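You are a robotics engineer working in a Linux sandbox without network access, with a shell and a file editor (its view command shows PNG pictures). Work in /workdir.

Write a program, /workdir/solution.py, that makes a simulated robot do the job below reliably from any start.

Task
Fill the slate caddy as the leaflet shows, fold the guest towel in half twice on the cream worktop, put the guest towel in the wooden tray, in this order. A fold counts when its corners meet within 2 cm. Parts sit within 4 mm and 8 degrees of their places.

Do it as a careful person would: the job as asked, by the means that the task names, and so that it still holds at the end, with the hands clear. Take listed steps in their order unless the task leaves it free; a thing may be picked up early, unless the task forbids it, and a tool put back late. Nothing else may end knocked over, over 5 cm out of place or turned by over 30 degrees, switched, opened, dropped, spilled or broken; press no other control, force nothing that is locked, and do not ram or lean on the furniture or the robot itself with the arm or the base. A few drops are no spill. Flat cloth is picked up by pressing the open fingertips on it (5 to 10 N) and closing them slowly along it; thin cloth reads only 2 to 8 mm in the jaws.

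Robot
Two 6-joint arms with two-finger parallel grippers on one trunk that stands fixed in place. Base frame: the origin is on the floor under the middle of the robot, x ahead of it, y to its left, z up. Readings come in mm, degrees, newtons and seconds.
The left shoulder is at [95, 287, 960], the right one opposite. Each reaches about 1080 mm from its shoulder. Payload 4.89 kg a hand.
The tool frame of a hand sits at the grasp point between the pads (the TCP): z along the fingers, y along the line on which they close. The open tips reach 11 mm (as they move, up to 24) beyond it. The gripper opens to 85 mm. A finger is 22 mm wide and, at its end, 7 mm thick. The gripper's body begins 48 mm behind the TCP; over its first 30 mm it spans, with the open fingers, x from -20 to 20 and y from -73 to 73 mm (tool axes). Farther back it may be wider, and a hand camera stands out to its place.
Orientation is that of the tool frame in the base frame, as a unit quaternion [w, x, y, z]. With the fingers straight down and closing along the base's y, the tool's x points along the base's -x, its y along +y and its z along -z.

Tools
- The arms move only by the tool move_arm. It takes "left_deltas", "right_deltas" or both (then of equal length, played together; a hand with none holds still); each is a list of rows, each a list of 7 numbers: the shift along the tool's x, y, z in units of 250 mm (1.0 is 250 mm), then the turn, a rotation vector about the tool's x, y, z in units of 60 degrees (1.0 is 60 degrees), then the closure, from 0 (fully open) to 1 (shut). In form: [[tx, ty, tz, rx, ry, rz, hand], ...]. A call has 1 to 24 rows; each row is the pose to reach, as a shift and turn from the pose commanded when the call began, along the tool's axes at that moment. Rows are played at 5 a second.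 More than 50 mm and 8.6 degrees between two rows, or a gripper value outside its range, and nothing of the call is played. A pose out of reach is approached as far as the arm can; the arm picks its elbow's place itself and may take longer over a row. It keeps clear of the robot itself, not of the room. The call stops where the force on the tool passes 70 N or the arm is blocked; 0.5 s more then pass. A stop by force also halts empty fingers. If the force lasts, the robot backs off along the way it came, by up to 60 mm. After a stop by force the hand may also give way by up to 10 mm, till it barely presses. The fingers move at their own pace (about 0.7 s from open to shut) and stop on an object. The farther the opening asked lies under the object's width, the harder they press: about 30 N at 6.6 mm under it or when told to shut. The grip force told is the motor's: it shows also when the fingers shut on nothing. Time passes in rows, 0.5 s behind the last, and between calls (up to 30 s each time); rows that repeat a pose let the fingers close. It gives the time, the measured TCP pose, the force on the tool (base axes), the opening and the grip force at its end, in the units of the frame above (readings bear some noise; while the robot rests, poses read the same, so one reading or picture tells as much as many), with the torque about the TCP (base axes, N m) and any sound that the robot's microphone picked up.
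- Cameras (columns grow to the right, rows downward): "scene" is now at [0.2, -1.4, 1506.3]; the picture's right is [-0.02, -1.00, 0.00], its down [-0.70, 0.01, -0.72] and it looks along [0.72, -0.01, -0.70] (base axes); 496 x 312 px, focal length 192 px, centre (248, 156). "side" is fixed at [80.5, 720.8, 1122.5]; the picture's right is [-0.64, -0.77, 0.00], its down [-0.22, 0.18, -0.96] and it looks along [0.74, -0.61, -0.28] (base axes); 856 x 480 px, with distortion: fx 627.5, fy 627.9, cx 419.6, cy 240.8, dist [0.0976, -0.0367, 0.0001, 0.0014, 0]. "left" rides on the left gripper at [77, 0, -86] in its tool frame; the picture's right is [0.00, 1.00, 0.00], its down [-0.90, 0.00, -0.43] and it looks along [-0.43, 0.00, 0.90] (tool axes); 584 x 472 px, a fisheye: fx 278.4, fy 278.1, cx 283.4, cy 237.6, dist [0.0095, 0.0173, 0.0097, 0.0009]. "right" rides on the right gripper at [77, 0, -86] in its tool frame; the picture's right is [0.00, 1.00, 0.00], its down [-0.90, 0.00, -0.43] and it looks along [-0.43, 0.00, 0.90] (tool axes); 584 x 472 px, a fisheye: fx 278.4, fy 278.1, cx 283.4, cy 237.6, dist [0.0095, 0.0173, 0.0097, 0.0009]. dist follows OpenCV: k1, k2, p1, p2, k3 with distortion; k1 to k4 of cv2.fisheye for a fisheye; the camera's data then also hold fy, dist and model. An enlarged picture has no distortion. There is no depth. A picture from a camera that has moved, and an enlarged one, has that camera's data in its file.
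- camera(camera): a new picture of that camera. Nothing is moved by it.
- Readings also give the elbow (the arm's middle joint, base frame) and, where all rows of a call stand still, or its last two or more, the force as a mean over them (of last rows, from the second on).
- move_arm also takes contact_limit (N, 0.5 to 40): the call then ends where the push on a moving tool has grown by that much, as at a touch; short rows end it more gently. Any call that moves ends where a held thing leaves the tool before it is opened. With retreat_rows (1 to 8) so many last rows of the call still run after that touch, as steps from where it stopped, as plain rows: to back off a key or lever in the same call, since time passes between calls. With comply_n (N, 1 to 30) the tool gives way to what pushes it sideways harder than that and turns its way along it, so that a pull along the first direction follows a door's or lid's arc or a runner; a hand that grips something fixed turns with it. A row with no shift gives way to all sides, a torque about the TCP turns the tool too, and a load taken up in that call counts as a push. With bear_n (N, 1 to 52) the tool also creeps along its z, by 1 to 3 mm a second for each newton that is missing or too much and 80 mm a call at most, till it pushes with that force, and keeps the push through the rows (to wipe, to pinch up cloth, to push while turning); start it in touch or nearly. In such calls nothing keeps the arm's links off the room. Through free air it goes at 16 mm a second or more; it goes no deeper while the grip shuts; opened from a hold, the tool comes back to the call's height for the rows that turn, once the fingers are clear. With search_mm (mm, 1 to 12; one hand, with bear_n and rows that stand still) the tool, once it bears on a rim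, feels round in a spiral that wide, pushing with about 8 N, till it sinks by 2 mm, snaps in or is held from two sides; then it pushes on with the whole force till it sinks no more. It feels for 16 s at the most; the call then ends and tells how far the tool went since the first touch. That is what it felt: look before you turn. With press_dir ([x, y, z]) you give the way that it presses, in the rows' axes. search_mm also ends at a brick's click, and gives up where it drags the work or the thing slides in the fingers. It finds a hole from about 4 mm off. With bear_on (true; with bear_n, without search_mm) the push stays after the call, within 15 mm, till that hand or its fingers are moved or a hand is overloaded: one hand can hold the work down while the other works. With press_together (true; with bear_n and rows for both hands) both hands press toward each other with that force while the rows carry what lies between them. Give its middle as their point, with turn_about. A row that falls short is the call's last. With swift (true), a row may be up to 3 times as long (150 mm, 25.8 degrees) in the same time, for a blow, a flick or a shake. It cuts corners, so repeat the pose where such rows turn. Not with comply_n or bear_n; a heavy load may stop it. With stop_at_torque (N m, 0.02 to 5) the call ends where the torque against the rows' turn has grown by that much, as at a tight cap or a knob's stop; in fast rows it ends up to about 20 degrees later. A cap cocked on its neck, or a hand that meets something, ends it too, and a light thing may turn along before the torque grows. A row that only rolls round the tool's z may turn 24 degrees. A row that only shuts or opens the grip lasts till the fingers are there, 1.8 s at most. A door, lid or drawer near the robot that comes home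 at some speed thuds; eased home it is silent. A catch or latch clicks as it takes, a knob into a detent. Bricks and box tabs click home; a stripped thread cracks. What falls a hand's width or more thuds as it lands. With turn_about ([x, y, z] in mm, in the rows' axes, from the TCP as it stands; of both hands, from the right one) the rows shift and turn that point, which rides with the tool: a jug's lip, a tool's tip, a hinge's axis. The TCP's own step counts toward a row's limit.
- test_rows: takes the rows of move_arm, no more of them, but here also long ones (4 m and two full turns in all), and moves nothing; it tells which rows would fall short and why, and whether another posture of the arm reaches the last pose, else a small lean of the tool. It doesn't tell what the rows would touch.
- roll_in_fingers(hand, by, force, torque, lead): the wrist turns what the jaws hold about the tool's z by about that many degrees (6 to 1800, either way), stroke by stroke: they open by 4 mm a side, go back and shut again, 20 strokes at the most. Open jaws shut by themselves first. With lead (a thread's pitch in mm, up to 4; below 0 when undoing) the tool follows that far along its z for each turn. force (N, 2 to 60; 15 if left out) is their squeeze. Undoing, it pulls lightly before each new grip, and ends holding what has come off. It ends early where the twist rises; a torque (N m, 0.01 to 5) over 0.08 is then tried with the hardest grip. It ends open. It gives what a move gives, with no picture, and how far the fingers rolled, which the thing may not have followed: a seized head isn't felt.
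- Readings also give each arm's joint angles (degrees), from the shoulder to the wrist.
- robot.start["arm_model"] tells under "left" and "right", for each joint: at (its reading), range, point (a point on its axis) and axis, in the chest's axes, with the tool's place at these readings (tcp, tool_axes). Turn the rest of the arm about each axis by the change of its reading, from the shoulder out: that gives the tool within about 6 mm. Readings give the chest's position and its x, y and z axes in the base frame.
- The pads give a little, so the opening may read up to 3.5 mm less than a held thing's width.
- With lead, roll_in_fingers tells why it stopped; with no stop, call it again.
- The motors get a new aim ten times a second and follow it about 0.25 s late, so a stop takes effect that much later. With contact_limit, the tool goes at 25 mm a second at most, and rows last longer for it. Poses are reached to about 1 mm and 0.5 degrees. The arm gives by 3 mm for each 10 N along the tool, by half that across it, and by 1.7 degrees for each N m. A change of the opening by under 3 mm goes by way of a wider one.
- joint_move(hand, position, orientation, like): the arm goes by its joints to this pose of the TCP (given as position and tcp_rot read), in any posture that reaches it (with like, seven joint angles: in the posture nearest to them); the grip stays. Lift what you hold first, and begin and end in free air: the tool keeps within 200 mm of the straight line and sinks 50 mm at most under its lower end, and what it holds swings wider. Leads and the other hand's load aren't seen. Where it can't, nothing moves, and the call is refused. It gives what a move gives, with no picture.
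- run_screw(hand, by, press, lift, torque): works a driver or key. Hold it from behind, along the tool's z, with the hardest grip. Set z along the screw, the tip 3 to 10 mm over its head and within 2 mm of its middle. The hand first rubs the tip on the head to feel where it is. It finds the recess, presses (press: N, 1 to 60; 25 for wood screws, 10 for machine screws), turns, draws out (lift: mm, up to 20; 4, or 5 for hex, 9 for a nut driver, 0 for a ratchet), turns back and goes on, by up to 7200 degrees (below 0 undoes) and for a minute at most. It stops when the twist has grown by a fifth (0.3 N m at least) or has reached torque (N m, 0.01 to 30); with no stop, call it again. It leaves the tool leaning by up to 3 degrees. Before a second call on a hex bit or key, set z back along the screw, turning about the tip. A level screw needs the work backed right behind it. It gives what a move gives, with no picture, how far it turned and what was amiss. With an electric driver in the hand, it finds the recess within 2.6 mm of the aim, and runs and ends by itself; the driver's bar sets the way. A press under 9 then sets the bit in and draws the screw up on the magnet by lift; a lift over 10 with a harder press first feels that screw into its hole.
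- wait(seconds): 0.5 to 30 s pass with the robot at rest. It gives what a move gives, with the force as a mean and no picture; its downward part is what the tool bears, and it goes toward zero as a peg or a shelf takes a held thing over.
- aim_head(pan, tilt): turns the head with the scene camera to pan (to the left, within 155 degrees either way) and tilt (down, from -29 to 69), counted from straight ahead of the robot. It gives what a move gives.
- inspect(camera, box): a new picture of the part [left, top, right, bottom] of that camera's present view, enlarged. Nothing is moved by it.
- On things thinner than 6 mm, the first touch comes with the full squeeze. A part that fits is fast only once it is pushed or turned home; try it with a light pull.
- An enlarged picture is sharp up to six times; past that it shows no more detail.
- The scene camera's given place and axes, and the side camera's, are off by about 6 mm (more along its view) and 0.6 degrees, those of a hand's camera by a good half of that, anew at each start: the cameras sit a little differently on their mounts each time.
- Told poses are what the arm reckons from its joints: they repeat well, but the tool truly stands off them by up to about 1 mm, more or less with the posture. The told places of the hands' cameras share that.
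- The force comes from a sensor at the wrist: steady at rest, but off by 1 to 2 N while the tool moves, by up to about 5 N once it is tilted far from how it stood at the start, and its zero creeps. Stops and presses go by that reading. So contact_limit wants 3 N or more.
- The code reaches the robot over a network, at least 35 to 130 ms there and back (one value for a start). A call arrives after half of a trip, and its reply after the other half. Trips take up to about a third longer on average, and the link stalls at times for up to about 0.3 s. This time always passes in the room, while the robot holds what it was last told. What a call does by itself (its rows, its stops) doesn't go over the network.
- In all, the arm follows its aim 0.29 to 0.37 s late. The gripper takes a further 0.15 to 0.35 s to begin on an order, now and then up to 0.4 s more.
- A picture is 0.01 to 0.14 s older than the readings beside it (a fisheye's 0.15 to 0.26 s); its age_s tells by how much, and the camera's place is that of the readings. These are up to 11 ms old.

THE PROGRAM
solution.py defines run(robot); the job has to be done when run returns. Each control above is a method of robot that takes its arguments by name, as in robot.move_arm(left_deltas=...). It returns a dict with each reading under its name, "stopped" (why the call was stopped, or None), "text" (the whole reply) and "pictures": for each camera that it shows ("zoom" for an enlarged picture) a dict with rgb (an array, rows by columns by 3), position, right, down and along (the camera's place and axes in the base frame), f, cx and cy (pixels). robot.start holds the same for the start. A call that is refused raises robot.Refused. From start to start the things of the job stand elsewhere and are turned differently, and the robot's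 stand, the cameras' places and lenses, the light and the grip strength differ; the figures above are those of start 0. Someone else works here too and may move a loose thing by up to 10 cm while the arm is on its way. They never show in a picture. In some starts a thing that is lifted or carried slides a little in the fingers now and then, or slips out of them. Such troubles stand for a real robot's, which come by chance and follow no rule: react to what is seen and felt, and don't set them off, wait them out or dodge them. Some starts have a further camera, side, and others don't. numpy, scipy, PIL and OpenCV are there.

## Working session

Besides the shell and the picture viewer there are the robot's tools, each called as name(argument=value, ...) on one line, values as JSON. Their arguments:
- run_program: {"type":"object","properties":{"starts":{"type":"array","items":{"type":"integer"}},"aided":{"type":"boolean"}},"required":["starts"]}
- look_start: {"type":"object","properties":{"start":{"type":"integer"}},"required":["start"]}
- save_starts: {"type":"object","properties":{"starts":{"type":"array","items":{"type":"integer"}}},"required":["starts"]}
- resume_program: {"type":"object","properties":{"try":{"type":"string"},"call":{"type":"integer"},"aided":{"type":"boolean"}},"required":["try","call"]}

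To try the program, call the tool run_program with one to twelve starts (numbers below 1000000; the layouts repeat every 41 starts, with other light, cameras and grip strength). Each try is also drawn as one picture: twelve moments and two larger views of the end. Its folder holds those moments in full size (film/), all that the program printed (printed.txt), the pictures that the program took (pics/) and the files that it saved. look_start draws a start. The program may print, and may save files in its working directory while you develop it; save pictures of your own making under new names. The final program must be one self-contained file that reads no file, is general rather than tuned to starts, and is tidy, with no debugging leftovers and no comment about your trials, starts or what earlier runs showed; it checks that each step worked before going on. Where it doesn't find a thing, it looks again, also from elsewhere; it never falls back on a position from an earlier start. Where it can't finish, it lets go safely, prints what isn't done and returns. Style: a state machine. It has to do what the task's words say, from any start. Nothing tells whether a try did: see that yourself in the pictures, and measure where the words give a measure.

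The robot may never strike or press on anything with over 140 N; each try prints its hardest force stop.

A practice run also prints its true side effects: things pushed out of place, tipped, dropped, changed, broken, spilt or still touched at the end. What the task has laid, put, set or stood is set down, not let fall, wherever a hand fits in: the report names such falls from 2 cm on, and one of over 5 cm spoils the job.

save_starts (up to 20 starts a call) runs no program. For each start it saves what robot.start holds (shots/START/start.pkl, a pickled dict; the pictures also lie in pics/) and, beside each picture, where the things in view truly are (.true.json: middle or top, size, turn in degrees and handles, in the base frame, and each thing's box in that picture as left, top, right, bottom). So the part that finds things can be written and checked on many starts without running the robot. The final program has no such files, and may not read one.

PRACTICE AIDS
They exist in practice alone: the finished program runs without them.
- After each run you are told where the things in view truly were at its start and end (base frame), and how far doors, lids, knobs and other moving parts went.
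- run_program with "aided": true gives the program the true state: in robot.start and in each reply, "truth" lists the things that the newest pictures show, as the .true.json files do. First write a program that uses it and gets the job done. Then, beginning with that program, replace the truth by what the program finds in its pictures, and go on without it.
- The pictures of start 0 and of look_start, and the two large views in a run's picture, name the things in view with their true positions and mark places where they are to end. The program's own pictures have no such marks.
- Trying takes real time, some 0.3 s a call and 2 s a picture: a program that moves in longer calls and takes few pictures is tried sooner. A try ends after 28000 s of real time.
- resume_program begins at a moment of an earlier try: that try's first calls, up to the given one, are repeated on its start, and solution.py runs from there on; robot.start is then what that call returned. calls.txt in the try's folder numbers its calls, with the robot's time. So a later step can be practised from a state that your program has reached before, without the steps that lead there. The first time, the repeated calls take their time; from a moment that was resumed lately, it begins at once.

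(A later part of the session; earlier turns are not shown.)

run_program(starts=[61,76,44], aided=true)

```text
start 61: the program ran to its end; ended at 296 s after 174 calls; force stops 0; side effects: none; picture: runs/056_start61/film.png
truly, at the start (base frame, mm): slate caddy middle [813.0, 189.0, 753.0], turned -92.0 degrees; mini shampoo middle [940.0, 330.0, 780.0], turned -19.0 degrees; mini conditioner middle [828.0, 268.0, 780.0], turned -120.0 degrees; mini lotion middle [793.0, 385.0, 780.0], turned 164.0 degrees; mini shower gel middle [736.0, 344.0, 780.0], turned -173.0 degrees; guest soap middle [847.0, 109.0, 770.0], turned -35.0 degrees; dental kit middle [668.0, 328.0, 782.0], turned -141.0 degrees; guest towel middle [769.0, -98.0, 762.0], its own corners [[766.0, -7.0, 743.0], [733.0, -140.0, 743.0], [760.0, -237.0, 764.0], [829.0, -25.0, 744.0]], 26% lying open; cream worktop top [955.0, -100.0, 740.0], turned -90.0 degrees; towel tray top [770.0, -435.0, 746.0], turned -90.0 degrees; wooden tray middle [770.0, -435.0, 751.0], turned -90.0 degrees
truly, at the end (base frame, mm): slate caddy middle [813.0, 189.0, 753.0], turned -92.0 degrees; mini shampoo middle [940.0, 330.0, 780.0], turned -19.0 degrees; mini conditioner middle [828.0, 268.0, 780.0], turned -120.0 degrees; mini lotion middle [793.0, 385.0, 780.0], turned 164.0 degrees; mini shower gel middle [736.0, 344.0, 780.0], turned -173.0 degrees; guest soap middle [847.0, 109.0, 770.0], turned -35.0 degrees; dental kit middle [668.0, 328.0, 782.0], turned -141.0 degrees; guest towel middle [803.0, -161.0, 744.0], its own corners [[888.0, -305.0, 748.0], [607.0, -289.0, 743.0], [617.0, -14.0, 747.0], [882.0, -32.0, 750.0]], 84% lying open; cream worktop top [955.0, -100.0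, 740.0], turned -90.0 degrees; towel tray top [770.0, -435.0, 746.0], turned -90.0 degrees

start 76: the program ran to its end; ended at 114 s after 74 calls; force stops 0; side effects: hk towel is still touched; picture: runs/056_start76/film.png
truly, at the start (base frame, mm): slate caddy middle [770.0, 275.0, 753.0], turned -90.0 degrees; mini shampoo middle [759.0, 347.0, 780.0], turned 3.0 degrees; mini conditioner middle [737.0, 428.0, 780.0], turned -171.0 degrees; mini lotion middle [740.0, 485.0, 780.0], turned 6.0 degrees; mini shower gel middle [802.0, 210.0, 780.0], turned -65.0 degrees; guest soap middle [782.0, 135.0, 770.0], turned 1.0 degrees; dental kit middle [894.0, 336.0, 782.0], turned -96.0 degrees; guest towel middle [777.0, -33.0, 763.0], its own corners [[789.0, 52.0, 743.0], [739.0, -72.0, 743.0], [757.0, -175.0, 756.0], [833.0, 28.0, 744.0]], 25% lying open; cream worktop top [955.0, 0.0, 740.0], turned -90.0 degrees; towel tray top [770.0, -335.0, 746.0], turned -90.0 degrees; wooden tray middle [770.0, -335.0, 751.0], turned -90.0 degrees
truly, at the end (base frame, mm): slate caddy middle [770.0, 275.0, 753.0], turned -90.0 degrees; mini shampoo middle [759.0, 347.0, 780.0], turned 3.0 degrees; mini conditioner middle [737.0, 428.0, 780.0], turned -171.0 degrees; mini lotion middle [740.0, 485.0, 780.0], turned 6.0 degrees; mini shower gel middle [802.0, 210.0, 780.0], turned -65.0 degrees; guest soap middle [782.0, 135.0, 770.0], turned 1.0 degrees; dental kit middle [894.0, 336.0, 782.0], turned -96.0 degrees; guest towel middle [671.0, -148.0, 995.0], its own corners [[661.0, -97.0, 760.0], [639.0, -118.0, 992.0], [673.0, -156.0, 1228.0], [633.0, -220.0, 858.0]], 11% lying open; cream worktop top [955.0, 0.0, 740.0], turned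 -90.0 degrees; towel tray top [770.0, -335.0, 746.0], turned -90.0 degrees

start 44: the program ran to its end; ended at 66 s after 48 calls; force stops 0; side effects: hk towel is still touched; picture: runs/056_start44/film.png
truly, at the start (base frame, mm): slate caddy middle [844.0, 64.0, 753.0], turned -94.0 degrees; mini shampoo middle [722.0, 154.0, 780.0], turned 134.0 degrees; mini conditioner middle [760.0, 229.0, 780.0], turned 160.0 degrees; mini lotion middle [665.0, 252.0, 780.0], turned 143.0 degrees; mini shower gel middle [649.0, 387.0, 780.0], turned -124.0 degrees; guest soap middle [948.0, 362.0, 770.0], turned -130.0 degrees; dental kit middle [742.0, 360.0, 782.0], turned -39.0 degrees; guest towel middle [829.0, -149.0, 762.0], its own corners [[830.0, -58.0, 743.0], [794.0, -192.0, 743.0], [808.0, -278.0, 748.0], [888.0, -78.0, 744.0]], 26% lying open; cream worktop top [955.0, -100.0, 740.0], turned -90.0 degrees; towel tray top [770.0, -435.0, 746.0], turned -90.0 degrees; wooden tray middle [770.0, -435.0, 751.0], turned -90.0 degrees
truly, at the end (base frame, mm): slate caddy middle [844.0, 64.0, 753.0], turned -94.0 degrees; mini shampoo middle [722.0, 154.0, 780.0], turned 134.0 degrees; mini conditioner middle [760.0, 229.0, 780.0], turned 160.0 degrees; mini lotion middle [665.0, 252.0, 780.0], turned 143.0 degrees; mini shower gel middle [649.0, 387.0, 780.0], turned -124.0 degrees; guest soap middle [948.0, 362.0, 770.0], turned -130.0 degrees; dental kit middle [742.0, 360.0, 782.0], turned -39.0 degrees; guest towel middle [829.0, -149.0, 761.0], its own corners [[816.0, -50.0, 743.0], [794.0, -192.0, 743.0], [808.0, -278.0, 747.0], [891.0, -73.0, 744.0]], 26% lying open; cream worktop top [955.0, -100.0, 740.0], turned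 -90.0 degrees; towel tray top [770.0, -435.0, 746.0], turned -90.0 degrees; leaflet middle [1122.0, 29.0, 873.0], turned -96.0 degrees; wooden tray middle [770.0, -435.0, 751.0], turned -90.0 degrees
pick_towel: an arm fell short of its pose
put_towel_down: the right hand does not reach [ 784. -111.  860.]
put_towel_down: the right hand does not reach [ 784. -111.  860.]
put_towel_down: the right hand does not reach [ 784. -111.  860.]
put_towel_down: the right hand does not reach [ 784. -111.  860.]
put_towel_down: the right hand does not reach [ 784. -111.  860.]
put_towel_down: the right hand does not reach [ 784. -111.  860.]
put_towel_down: the right hand does not reach [ 784. -111.  860.]
put_towel_down: the right hand does not reach [ 784. -111.  860.]
put_towel_down: the right hand does not reach [ 784. -111.  860.]
put_towel_down: the right hand does not reach [ 784. -111.  860.]
put_towel_down: the right hand does not reach [ 784. -111.  860.]
put_towel_down: the right hand does not reach [ 784. -111.  860.]
The hands could not be cleared: the right hand does not reach [ 784. -111.  860.]
Not done: the dental kit is not in the caddy; the soap is not in the caddy; the shower gel is not in the caddy; the lotion is not in the caddy; the conditioner is not in the caddy; the shampoo is not in the caddy; the towel is not folded twice; the towel is not in the tray.
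```

```bash
cd /workdir; ls dev; wc -l dev/*.py; ls runs | tail -20
```

```text
0:(820,-335) g504 p383; 1:(770,-435) g363 p589; 2:(820,-335) g435 p556; 3:(770,-435) g365 p494; 4:(770,-335) g430 p616; 5:(770,-285) g368 p505; 6:(820,-335) g477 p423; 7:(770,-285) g457 p379; 8:(770,-335) g388 p403; 9:(770,-335) g434 p557; 10:(770,-335) g384 p601; 11:(820,-435) g406 p598; 12:(820,-335) g394 p567; 13:(770,-235) g453 p335; 14:(770,-435) g393 p547; 15:(770,-435) g377 p597; 16:(770,-235) g424 p601; 17:(770,-235) g369 p524; 18:(770,-435) g421 p574; 19:(770,-385) g367 p589; 20:(770,-435) g494 p449; 21:(820,-335) g421 p590; 22:(770,-435) g396 p637; 23:(770,-235) g453 p613; 24:(770,-435) g383 p549; 25:(770,-435) g471 p348; 26:(770,-435) g392 p526; 27:(770,-435) g515 p403; 28:(770,-335) g374 p564; 29:(770,-435) g410 p520; 30:(770,-435) g446 p643; 31:(770,-435) g469 p311; 32:(770,-435) g482 p443; 33:(820,-385) g498 p360; 34:(770,-235) g499 p378; 35:(770,-335) g485 p375; 36:(770,-285) g398 p530; 37:(770,-435) g510 p386; 38:(770,-435) g388 p583; 39:(770,-435) g375 p512; 40:(770,-285) g395 p645
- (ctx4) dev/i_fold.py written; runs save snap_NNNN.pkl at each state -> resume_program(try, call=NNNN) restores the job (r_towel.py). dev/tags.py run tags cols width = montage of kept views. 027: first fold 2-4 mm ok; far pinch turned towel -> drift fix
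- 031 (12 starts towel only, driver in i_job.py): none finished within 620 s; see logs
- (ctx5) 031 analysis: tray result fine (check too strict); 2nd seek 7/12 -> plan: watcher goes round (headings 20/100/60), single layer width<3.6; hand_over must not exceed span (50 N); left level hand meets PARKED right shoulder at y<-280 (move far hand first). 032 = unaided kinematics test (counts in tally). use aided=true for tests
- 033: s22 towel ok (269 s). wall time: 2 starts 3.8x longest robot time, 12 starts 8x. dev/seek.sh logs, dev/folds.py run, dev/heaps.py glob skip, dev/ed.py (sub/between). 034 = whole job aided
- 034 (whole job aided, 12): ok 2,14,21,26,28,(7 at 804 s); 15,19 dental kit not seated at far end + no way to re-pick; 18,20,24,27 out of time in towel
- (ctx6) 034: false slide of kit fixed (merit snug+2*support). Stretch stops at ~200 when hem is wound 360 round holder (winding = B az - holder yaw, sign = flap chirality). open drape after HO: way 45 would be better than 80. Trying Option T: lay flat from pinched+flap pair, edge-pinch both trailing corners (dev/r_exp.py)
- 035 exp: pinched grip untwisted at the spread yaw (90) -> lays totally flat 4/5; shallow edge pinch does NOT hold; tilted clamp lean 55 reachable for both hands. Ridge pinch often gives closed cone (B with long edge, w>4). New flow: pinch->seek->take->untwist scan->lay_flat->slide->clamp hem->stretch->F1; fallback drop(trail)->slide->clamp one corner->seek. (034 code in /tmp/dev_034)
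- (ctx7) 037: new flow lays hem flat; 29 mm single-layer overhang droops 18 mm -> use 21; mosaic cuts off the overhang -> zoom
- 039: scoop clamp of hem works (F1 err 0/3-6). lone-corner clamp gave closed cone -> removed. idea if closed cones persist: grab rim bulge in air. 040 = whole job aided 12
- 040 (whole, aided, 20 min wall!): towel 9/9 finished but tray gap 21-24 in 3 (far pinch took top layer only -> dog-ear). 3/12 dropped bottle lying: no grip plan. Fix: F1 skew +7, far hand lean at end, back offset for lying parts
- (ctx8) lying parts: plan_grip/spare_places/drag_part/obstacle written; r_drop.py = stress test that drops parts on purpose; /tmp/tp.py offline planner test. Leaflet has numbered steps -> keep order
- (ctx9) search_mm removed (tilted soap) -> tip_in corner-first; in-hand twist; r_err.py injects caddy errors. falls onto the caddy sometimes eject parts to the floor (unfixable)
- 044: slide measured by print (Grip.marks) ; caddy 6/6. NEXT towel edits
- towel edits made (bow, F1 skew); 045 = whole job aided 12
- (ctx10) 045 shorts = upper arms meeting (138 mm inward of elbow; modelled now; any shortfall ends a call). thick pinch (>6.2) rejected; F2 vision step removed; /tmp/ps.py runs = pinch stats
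a_base.py
b_view.py
c_shapes.py
d_find.py
drops.sh
e1.py
e10.py
e11.py
e12.py
e13.py
e14.py
e15.py
e2.py
e3.py
e4.py
e5.py
e6.py
e7.py
e8.py
e9.py
ed.py
f_grip.py
folds.py
g_caddy.py
h_cloth.py
h_spread.py
hang.py
heaps.py
i_fold.py
i_job.py
last.sh
ld.py
lib.py
mk.sh
mm.sh
mont.py
odd.sh
py
r_all.py
r_caddy.py
r_clear.py
r_drop.py
r_err.py
r_exp.py
r_pick.py
r_probe.py
r_towel.py
r_tray.py
s1.py
seek.sh
states.sh
summ.py
t_find.py
t_kin.py
tags.py
tcal.py
v_scan.py
vv.py
x0.py
x_dev.py
x_fold.py
x_log.py
   288 dev/a_base.py
   144 dev/b_view.py
   405 dev/c_shapes.py
   229 dev/d_find.py
    27 dev/e1.py
    16 dev/e10.py
    16 dev/e11.py
    34 dev/e12.py
     9 dev/e13.py
    21 dev/e14.py
    15 dev/e15.py
    28 dev/e2.py
    58 dev/e3.py
    31 dev/e4.py
    47 dev/e5.py
    18 dev/e6.py
    71 dev/e7.py
    23 dev/e8.py
    24 dev/e9.py
     4 dev/ed.py
   134 dev/f_grip.py
    17 dev/folds.py
   562 dev/g_caddy.py
   159 dev/h_cloth.py
   431 dev/h_spread.py
    20 dev/hang.py
    20 dev/heaps.py
   238 dev/i_fold.py
    54 dev/i_job.py
     8 dev/ld.py
    11 dev/lib.py
    17 dev/mont.py
     6 dev/r_all.py
     6 dev/r_caddy.py
    42 dev/r_clear.py
    23 dev/r_drop.py
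    14 dev/r_err.py
    65 dev/r_exp.py
     7 dev/r_pick.py
    12 dev/r_probe.py
     7 dev/r_towel.py
    25 dev/r_tray.py
    33 dev/s1.py
    12 dev/summ.py
    19 dev/t_find.py
    25 dev/t_kin.py
    13 dev/tags.py
    23 dev/tcal.py
    19 dev/v_scan.py
    29 dev/vv.py
    77 dev/x0.py
    44 dev/x_dev.py
    23 dev/x_fold.py
    93 dev/x_log.py
  3796 total
049_start36
049_start41
049_start44
049_start49
049_start53
049_start57
049_start61
049_start66
049_start74
049_start76
049_start81
050_start36
051_start36
052_start36
053_start36
054_start36
055_start41
056_start44
056_start61
056_start76
```

```bash
cd /workdir; cat dev/h_spread.py
```

```text
# ----------------------------------------------------------------------------
# States: picking the towel up and taking its next corner in the air
# ----------------------------------------------------------------------------

HANG_Z = 1255.0
WATCH_WAYS, WATCH_HEIGHTS = (10.0, 42.0, 74.0, 105.0), (HANG_Z - 90, HANG_Z - 220)
ONE_LAYER_PINCHED, TWO_LAYERS = 6.2, 7.0
OTHER = {"left": "right", "right": "left"}


class Hanging(Filling):
    """One hand lets the towel hang from a corner, and the other takes the next corner along the short edge."""

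    holder, flap = "right", None
    tried_spots, misses, hangs = (), 0, 0

    @property
    def front(self):
        return self.worktop.front

    @property
    def free_strip(self):
        """The right and the left bound of the bare worktop between the tray and the caddy."""
        corners = np.array([(-0.5, -0.5, 0), (-0.5, 0.5, 0), (0.5, -0.5, 0), (0.5, 0.5, 0)])
        return (self.tray.world(corners * self.tray.size)[:, 1].max(),
                self.caddy.world(corners * self.caddy.size)[:, 1].min())

    @property
    def fold_y(self):
        right, left = self.free_strip
        return min(right + TOWEL_WIDTH / 2 + 45, (right + left) / 2)

    def has_cloth(self, *hands):
        return all(self.arms.aim[hand].gap == 0 and self.arms.width(hand) > 1.2 for hand in hands)

    def move(self, goals, **options):
        stopped = self.arms.move(goals, **options)
        if stopped:
            raise Trouble(stopped)

    def set_gap(self, gap, *hands):
        self.arms.move({hand: self.arms.aim[hand].but(gap=gap) for hand in hands})

    def let_go(self, *hands):
        """Opens the hands and parks them; if the arms are close, they first step apart."""
        aim = self.arms.aim
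        self.set_gap(46, *hands)
        if clearance(aim["left"], aim["right"]) < 30:
            steps = {hand: aim[hand].moved([0, -60 * INWARD[hand], 0]).lifted(max(aim[hand].p[2], 860)) for hand in hands}
            self.move({hand: within_reach(hand, step) for hand, step in steps.items()}, step=25)
        self.park(*hands)

    def pinch(self, hand, pose, press, rows, drift=0.0):
        """Presses the open fingers on the cloth under the pose and shuts them along it; a drift keeps one in place."""
        arms = self.arms
        arms.move({hand: pose.lifted(TABLE_Z + 8)}, contact_limit=4)
        arms.move({hand: arms.aim[hand].moved(drift).but(gap=0)}, rows=rows, bear_n=press,
                  press_dir=(arms.aim[hand].R.T @ -UP).tolist())
        S.st('pinch') #dev

    def pinch_pose(self, spot, closing):
        """The nearer hand, and its pose over this spot of cloth with the fingers closing along this way."""
        hand = "right" if dist(spot, ARM_BASE["right"][:2]) < 50 + dist(spot, ARM_BASE["left"][:2]) else "left"
        pose = Pose(at(spot, TABLE_Z + 10), unwound(hand, spot, bearing(closing) - 90, 180), gap=50)
        return hand, within_reach(hand, pose).lifted(805)

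    def tip_poses(self, tip):
        """The hand for this tip and two pinches: one across the tip, and one along it that takes only the top layer."""
        hand, pose = self.pinch_pose((tip.p + 14 * tip.inward)[:2], across(tip.inward))
        yaw = unwound(hand, pose.p, pose.yaw + 90, 180)
        return hand, [pose, pose.moved(6 * tip.inward).but(yaw=yaw, gap=40)]

    def is_free(self, pose):
        points = hand_points(pose.lifted(TABLE_Z + 24))
        return pose.p[0] > self.front + 10 and all(thing.room(points).min() > 3 for thing in self.things())

    def pinch_up(self, hand, pose, thickest=FULL_OPENING):
        """Pinches the cloth under the pose and lifts it a little. Returns whether it is held, and no thicker than this."""
        now = self.arms.aim[hand]
        pose = pose.but(yaw=now.yaw + wrap(pose.yaw - now.yaw, 180))
        self.move({hand: [pose.lifted(850), pose]})
        self.pinch(hand, pose, 7, 3)
        if self.arms.width(hand) < thickest:
            self.arms.move({hand: self.arms.aim[hand].moved(UP * 40)}, step=20)
        note('lifted w',self.arms.width(hand)) #dev
        if not self.has_cloth(hand) or self.arms.width(hand) > thickest:
            self.arms.move({hand: self.arms.aim[hand].moved(UP * 10)})
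            self.set_gap(pose.gap, hand)
            return False
        self.take_up(hand)
        return True

    def take_up(self, hand):
        """Notes that this hand has begun to lift the towel."""
        self.holder, self.folds, self.stowed, self.tried_spots, self.misses = hand, 0, False, (), 0

    def was_tried(self, spot):
        return any(dist(spot[:2], other[:2]) < 30 for other in self.tried_spots)

    def pick_towel(self):
        """Pinches the towel at a sharp, free tip that is far from its bulk and in easy reach.

        Every third time it takes another tip, since the same tip tends to give the same drape again.
        """
        view = self.overlook()
        outline = lying_outline(view, TABLE_Z + 10)
        S.keep('heap',view); S.tw('heap') #dev
        tips = [outline.tip(index, 30) for index in outline.tips(30, 135)]
        tips = [tip for tip in tips if self.is_free(self.tip_poses(tip)[1][0]) and not self.was_tried(tip.p)]
        if not tips:
            return self.pull_towel_out
        bulk = outline.points.mean(axis=0)
        tips.sort(key=lambda tip: max(tip.angle, 85) + dist(tip.p, ARM_BASE["right"]) / 4 - dist(tip.p, bulk))
        tip = tips[1] if self.hangs % 3 == 2 and len(tips) > 1 and not self.tried_spots else tips[0]
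        hand, (pose, _) = self.tip_poses(tip)
        self.travel({hand: within_reach(hand, pose.lifted(880))})
        view = self.eyes.hand(hand)
        outline = lying_outline(view, TABLE_Z + 10)
        S.keep('heap close',view) #dev
        close = min((outline.tip(index, 30) for index in outline.tips(30, 150)),
                    key=lambda other: dist(other.p, tip.p), default=None)
        note('tip',tip.p,tip.angle,close and (close.p,close.angle),'nearest true',min(dist(c[:2],(close or tip).p[:2]) for c in S.own())) #dev
        self.tried_spots += (tip.p,)
        if close is None or dist(close.p, tip.p) > 35 or self.tip_poses(close)[0] != hand:
            return self.pick_towel
        poses = filter(self.is_free, self.tip_poses(close)[1])
        return self.raise_towel if any(self.pinch_up(hand, pose, ONE_LAYER_PINCHED) for pose in poses) else self.pick_towel

    def pull_towel_out(self):
        """Takes a towel that offers no free corner by its middle, to lay it out anew."""
        view = self.overlook()
        flat = lying_outline(view, TABLE_Z + 15).flat.astype(np.float32)
        S.keep('heap',view); S.tw('to pull out') #dev
        (x0, y0), (x1, y1) = flat.min(axis=0), flat.max(axis=0)
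        spots = sorted(np.mgrid[max(x0, self.front + 25):x1:12, y0:y1:12].reshape(2, -1).T,
                       key=lambda spot: -cv2.pointPolygonTest(flat, spot.tolist(), True))
        for spot in spots[:60]:
            hand, pose = self.pinch_pose(spot, heading(90))
            in_tray = np.all(np.abs(self.tray.own(pose.p)[:2]) < self.tray.size[:2] / 2 - 45)
            if (in_tray or self.is_free(pose)) and not self.was_tried(spot):
                self.tried_spots += (spot,)
                self.travel({hand: within_reach(hand, pose.lifted(880))})
                return self.drop_towel if self.pinch_up(hand, pose) else self.pull_towel_out
        self.tried_spots = ()
        raise Trouble("the towel cannot be pinched where it lies")

    def hanging_pose(self, hand, yaw):
        right, left = self.free_strip
        p = np.array([self.front + 75, min(left - 90, 20 if hand == "left" else max(right + 60, -150)), HANG_Z])
        return within_reach(hand, Pose(p, outward(hand, p), gap=0)).but(yaw=yaw)

    def raise_towel(self):
        hand, now = self.holder, self.arms.aim[self.holder]
        top = self.hanging_pose(hand, now.yaw)
        self.move({hand: [within_reach(hand, now.toward(top, 0.5).lifted(1030)), top]}, step=35)
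        self.hangs += 1
        return self.seek_flap

    def go_round(self, pose, **options):
        """Takes the free hand to the pose on an arc round the hanging towel."""
        free, axis = OTHER[self.holder], self.arms.aim[self.holder].p[:2]
        now = self.arms.aim[free]
        steps = int(abs(pose.yaw - now.yaw) / 36) + 1
        way = [now.toward(pose, k / steps) for k in range(1, steps)]
        way = [step.but(p=at(axis + 200 * unit(step.p[:2] - axis), step.p[2])) for step in way]
        self.move({free: way + [pose]}, **options)

    def watch_corners(self, way, z):
        """Looks level at the hanging towel. Returns the camera's place and the side corners, once they are at rest."""
        free, top = OTHER[self.holder], self.arms.aim[self.holder].p
        ahead = heading(way * INWARD[free])
        self.go_round(Pose(at(top[:2] - 190 * ahead, z), way * INWARD[free], 68 * ahead), hold=2)
        before = []
        for _ in range(4):
            view = self.eyes.hand(free)
            corners = side_corners(hanging_outline(view, top), top)
            S.keep('hang',view); S.nb(self,view,corners,way) #dev
            if not corners or any(dist(a.p, b.p) < 4 for a in corners for b in before):
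                break
            before = corners
            self.arms.wait(0.5)
        return view.origin, corners

    def sight_flap(self, first_way, deepest):
        """Goes round the towel till views from two heights show the corner next to the held one, and returns it."""
        top = self.arms.aim[self.holder].p
        for way in sorted(WATCH_WAYS, key=lambda way: abs(way - first_way)):
            first, second = sorted(WATCH_HEIGHTS, key=lambda z: abs(z - self.arms.aim[OTHER[self.holder]].p[2]))
            eye, corners = self.watch_corners(way, first)
            if corners:
                other_eye, others = self.watch_corners(way, second)
                flaps = [Flap((eye, other_eye), (a, b)) for a in corners for b in others]
                for f in flaps: note('   flap',f.p-top,'d',dist(f.p,top),'doubt',f.doubt,'dir',bearing(f.edge),'slope',np.degrees(np.arcsin(f.edge[2])),'err',S.near(f.p)) #dev
                flaps = [flap for flap in flaps if flap.fits_under(top, deepest)]
                if flaps:
                    return max(flaps, key=lambda flap: flap.p[2])
        return None

    def flap_pose(self, flap):
        """The free hand's pose with its fingers round the flap, or None if the flap is turned too far from it."""
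        free, direction = OTHER[self.holder], bearing(flap.edge)
        gap = np.interp(dist(flap.p[:2], self.arms.aim[self.holder].p[:2]), (50, 70), (32, 46))
        for way in sorted(np.arange(0, 106, 5) * INWARD[free], key=lambda way: abs(wrap(way - direction))):
            pose = Pose(flap.p + 12 * UP, way, 66 * heading(way), gap)
            pose = pose.backed(-2).moved(10 * pose.R[:, 1] * (pose.R[:, 1] @ flap.edge))
            poses = {free: pose.backed(100), self.holder: self.arms.aim[self.holder]}
            if abs(wrap(way - direction)) < 30 and reachable(free, pose) and clearance(**poses) > 15:
                return pose
        return None

    def turn_towel(self, turns):
        """Turns the hanging towel gently by the first of these angles that the wrist allows, and returns that angle."""
        hand, now = self.holder, self.arms.aim[self.holder]
        angle = next(angle for angle in (*turns, 0.0) if reachable(hand, now.but(yaw=now.yaw + angle), spare=0.0))
        shares = (1 - np.cos(np.linspace(0, np.pi, min(int(abs(angle) / 4.5) + 4, 25))[1:])) / 2
        self.arms.play({hand: [now.but(yaw=now.yaw + share * angle) for share in shares]})
        return angle

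    def seek_flap(self):
        """Turns the towel till the next corner stands out toward the free hand."""
        side, way, blanks = INWARD[OTHER[self.holder]], WATCH_WAYS[0], 0
        for _ in range(6):
            if blanks == 3 or not self.has_cloth(self.holder):
                break
            self.flap = self.sight_flap(way, 320 if blanks else 268)
            if self.flap is None:
                blanks += 1
                self.turn_towel((65.0, -150.0))
                way = side * self.arms.aim[OTHER[self.holder]].yaw
            elif self.flap_pose(self.flap):
                return self.take_flap
            else:
                direction = bearing(self.flap.edge)
                turns = [side * aim - direction + lap for aim in (25, 90) for lap in (-360, 0, 360)]
                way = (side * (direction + self.turn_towel(sorted(turns, key=abs))) + 110) % 180 - 20
        return self.drop_towel

    def take_flap(self):
        """Closes the free hand on the flap, and makes sure that it holds no more than that."""
        free, pose = OTHER[self.holder], self.flap_pose(self.flap)
        self.go_round(pose.backed(90))
        self.move({free: pose}, step=30)
        self.set_gap(0, free)
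        S.snap(); note('TAKE way',pose.yaw,'w',self.arms.width(free),'corner in tool',S.near(self.arms.aim[free].p,self.arms.aim[free].R)) #dev
        if not self.has_cloth(free) or self.arms.width(free) > TWO_LAYERS:
            self.move({free: [pose, pose.backed(100)]}, step=30)
            self.misses += 1
            if self.misses > 1:
                return self.drop_towel
            self.turn_towel((150.0, -150.0))
            return self.seek_flap
        self.holder = free
        return self.untwist_towel

    def drop_towel(self):
        """Draws the hanging towel in over the worktop's edge, so that its lowest corner trails flat, and lays it down."""
        arms = self.arms
        holding = [hand for hand in (self.holder, OTHER[self.holder]) if self.has_cloth(hand)][:1]
        self.let_go(*(hand for hand in HANDS if hand not in holding))
        for hand in holding:
            self.holder, (right, left) = hand, self.free_strip
            first, last = (right + 130, left - 120) if hand == "right" else (left - 140, right + 110)

            def pose(x, y, z):
                return within_reach(hand, Pose([self.front + x, y, z], outward(hand, (self.front + x, y)), gap=0))

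            lifted = within_reach(hand, arms.aim[hand].lifted(max(arms.aim[hand].p[2], 1000)))
            self.move({hand: [lifted, pose(-70, first, HANG_Z)]}, step=30, hold=6)
            top = arms.aim[hand].p
            view = self.eyes.zoom(top - 250 * UP, 900)
            length = np.clip(top[2] - hanging_outline(view, top).points[:, 2].min(), 260, 490)
            note('drop length',length,'true',top[2]-S.own()[:,2].min()); S.keep('drop',view) #dev
            height, pull = TABLE_Z + length - 125, 110 + 0.27 * length
            self.move({hand: [pose(-70, first, height), pose(pull, first, height),
                              pose(pull + 5, last, (height + 770) / 2), pose(180, last, 790)]}, step=25)
            self.set_gap(60, hand)
        self.folds = self.misses = 0
        return self.examine_towel


# ----------------------------------------------------------------------------
# States: laying the towel flat and taking it up by a short edge
# ----------------------------------------------------------------------------

SPREAD_Z = 1190.0
HEM_OVERHANG = 22.0


class Spreading(Hanging):
    """Corners are slid over the worktop's front edge, where the fingers can clamp them without rolling them."""

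    hem = None

    def spread_pose(self, hand, p, twist=90.0):
        """The pose at which the hand holds its corner with the towel hanging across the robot's view."""
        middle = outward(hand, p)
        return within_reach(hand, Pose(p, np.clip(twist * INWARD[hand], middle - 162, middle + 162), gap=0))

    def abreast(self, span, x=60.0, z=SPREAD_Z, twist=90.0):
        """Both hands' poses so far apart, x beyond the worktop's edge; the twist is that of the older grip."""
        return {hand: self.spread_pose(hand, [self.front + x, self.fold_y - span / 2 * INWARD[hand], z],
                                       90.0 if hand == self.holder else twist) for hand in HANDS}

    @property
    def span(self):
        return dist(self.arms.aim["left"].p, self.arms.aim["right"].p)

    def draw_taut(self, slack, twist=90.0):
        """Draws the held edge taut from this span on. Returns the towel's widths, from the top down."""
        self.move(self.abreast(slack, twist=twist), step=25, hold=3)
        for hand, span in zip(HANDS, (slack + 45, 370)):
            if self.arms.move({hand: self.abreast(span, twist=twist)[hand]}, contact_limit=3):
                break
        S.st('stretched %.0f'%self.span) #dev
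        if not self.has_cloth(*HANDS):
            raise Trouble("the towel slipped from the fingers")
        self.move(self.abreast(self.span - 6, twist=twist), step=15, hold=5)
        top = np.array([self.front + 60, self.fold_y, SPREAD_Z])
        view = self.eyes.zoom(top - 150 * UP, 720)
        S.keep('spread',view); S.tw('spread'); note('true ears',[S.near(self.arms.aim[h].p,self.arms.aim[h].R) for h in HANDS]) #dev
        points = hanging_outline(view, top, heading(0)).points
        levels = [points[abs(SPREAD_Z - depth - points[:, 2]) < 8, 1] for depth in range(45, 350, 50)]
        note('widths',twist,[np.ptp(l) if len(l) else 0 for l in levels]) #dev
        return np.array([np.ptp(level) if len(level) else 0.0 for level in levels])

    def untwist_towel(self):
        """Finds the twist of the older grip at which the towel hangs widest, and lays it down so."""
        widths = {}
        for twist in (90.0, 180.0, -90.0, -180.0):
            widths[twist] = self.draw_taut(175, twist)[2:].mean()
            if widths[twist] > 248:
                break
            self.move(self.abreast(165, twist=twist), step=25)
        else:
            twist = max(widths, key=widths.get)
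            self.draw_taut(175, twist)
        return self.lay_flat(twist)

    def lay_flat(self, twist=90.0):
        """Draws the towel in over the worktop's edge with both hands and lets it go."""
        span = self.span
        self.move(self.abreast(span, -35, SPREAD_Z, twist), step=15, hold=5)
        way = [self.abreast(span, x, z, twist) for x, z in ((-35, 1060), (80, 1060), (265, 985), (305, 800))]
        self.move({hand: [poses[hand] for poses in way] for hand in HANDS}, step=22, hold=1)
        self.set_gap(50, *HANDS)
        self.misses = 0
        return self.examine_towel

    def see_front(self, y):
        """The outline of the towel near the worktop's front edge."""
        view = self.eyes.zoom(np.array([self.front + 90, y, TABLE_Z]), 620)
        S.keep('lying',view); S.tw('lying') #dev
        return lying_outline(view, TABLE_Z + 3)

    def examine_towel(self):
        """Goes on from as far as the towel has been folded or laid out."""
        if self.folds:
            return self.check_fold
        corners = self.see_front(lying_outline(self.overlook(), TABLE_Z).flat[:, 1].mean()).flat_corners()
        note('flat corners',[(c.p[:2],c.angle,bearing(c.inward),S.near(c.p)) for c in corners]) #dev
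        for pair in permutations(corners, 2):
            if is_hem(*pair) and self.misses < 3:
                self.hem = {hand: corner.p[:2] for hand, corner in zip(HANDS, pair)}
                return self.slide_hem
        return self.pick_towel

    def slide(self, middle, away, goal, inset):
        """Presses open fingers on the cloth so far in from an edge's middle, and slides that to the goal, square."""
        spot = middle + inset * away
        hand = min(HANDS, key=lambda hand: dist(spot, ARM_BASE[hand][:2]))
        pose = within_reach(hand, Pose(at(spot, 795), bearing(away)))
        self.travel({hand: pose})
        self.arms.move({hand: pose.lifted(TABLE_Z + 5)}, contact_limit=5)
        now, shift = self.arms.aim[hand], goal + (inset, 0) - spot
        self.move({hand: now.moved(at(shift + 4 * unit(shift), 0)).but(yaw=0)}, step=12, rows=3, hold=1, bear_n=6,
                  press_dir=(now.R.T @ -UP).tolist())
        S.st('slid') #dev
        self.move({hand: self.arms.aim[hand].moved(UP * 40)}, step=20)

    def overhang(self, seen):
        """How far a corner is beyond the worktop's edge; as it droops, it seems farther out than it is."""
        beyond = self.front - seen[0]
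        return min(beyond, 0.8 * beyond)

    def slide_hem(self):
        """Slides the short edge over the worktop's edge, and checks that both corners overhang enough."""
        left, right = (np.array([self.front - self.overhang(p), p[1]]) for p in self.hem.values())
        self.slide((left + right) / 2, across(unit(right - left)), np.array([self.front - HEM_OVERHANG, self.fold_y]), 80)
        self.misses += 1
        self.park()
        outline = self.see_front(self.fold_y)
        corners = [outline.corner_near((self.front - 25, self.fold_y - TOWEL_WIDTH / 2 * INWARD[hand]), 40) for hand in HANDS]
        note('hem',[c and (c.p[:2],c.angle,self.overhang(c.p),S.near(c.p)) for c in corners]) #dev
        if None in corners or abs(dist(*(corner.p for corner in corners)) - TOWEL_WIDTH) > 14 or self.misses > 3:
            return self.examine_towel
        self.hem = {hand: corner.p[:2] for hand, corner in zip(HANDS, corners)}
        return self.clamp_hem if all(17 < self.overhang(p) < 30 for p in self.hem.values()) else self.slide_hem

    def reach_in(self, poses):
        """Brings open fingers from the front round what overhangs the worktop's edge."""
        before = {hand: within_reach(hand, pose.moved([-40, 0, 0])) for hand, pose in poses.items()}
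        self.move({hand: [within_reach(hand, pose.lifted(880)), pose] for hand, pose in before.items()})
        if self.arms.move(poses, contact_limit=8):
            note('clamp touched',[self.arms.aim[h].p-p.p for h,p in poses.items()]) #dev
            self.move({hand: self.arms.aim[hand].moved([-3, 0, 0]) for hand in poses})

    def clamp_hem(self):
        """The lower fingers lift the drooping corners and stay there while the upper ones come down on them."""
        aim = self.arms.aim
        self.travel({hand: READY[hand].but(gap=56) for hand in HANDS})
        self.reach_in({hand: Pose([self.front - max(3, self.overhang(p) - 18), p[1] + 14 * INWARD[hand], TABLE_Z + 12],
                                  90 * INWARD[hand], (55, 0), 56) for hand, p in self.hem.items()})
        self.move({hand: [aim[hand].moved(UP * 24), aim[hand].moved([-20, 0, 4]).but(gap=0)] for hand in HANDS},
                  rows=4, hold=4)
        S.snap(); S.st('clamp'); note('clamped',[S.near(aim[h].p,aim[h].R) for h in HANDS]) #dev
        if not self.has_cloth(*HANDS):
            return self.put_towel_down
        self.take_up("left")
        way = (((0, 0, 30), 52), ((50, 0, 120), 25), ((110, 0, 240), 0))
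        self.move({hand: [within_reach(hand, aim[hand].moved(shift).but(lean=(lean, 0))) for shift, lean in way]
                   for hand in HANDS}, step=25)
        return self.stretch_towel

    def stretch_towel(self):
        """Checks that the towel hangs flat from its short edge."""
        widths = self.draw_taut(220)
        if self.span < 225 or np.abs(widths - TOWEL_WIDTH).max() > 16:
            return self.lay_flat
        return self.lay_towel
```

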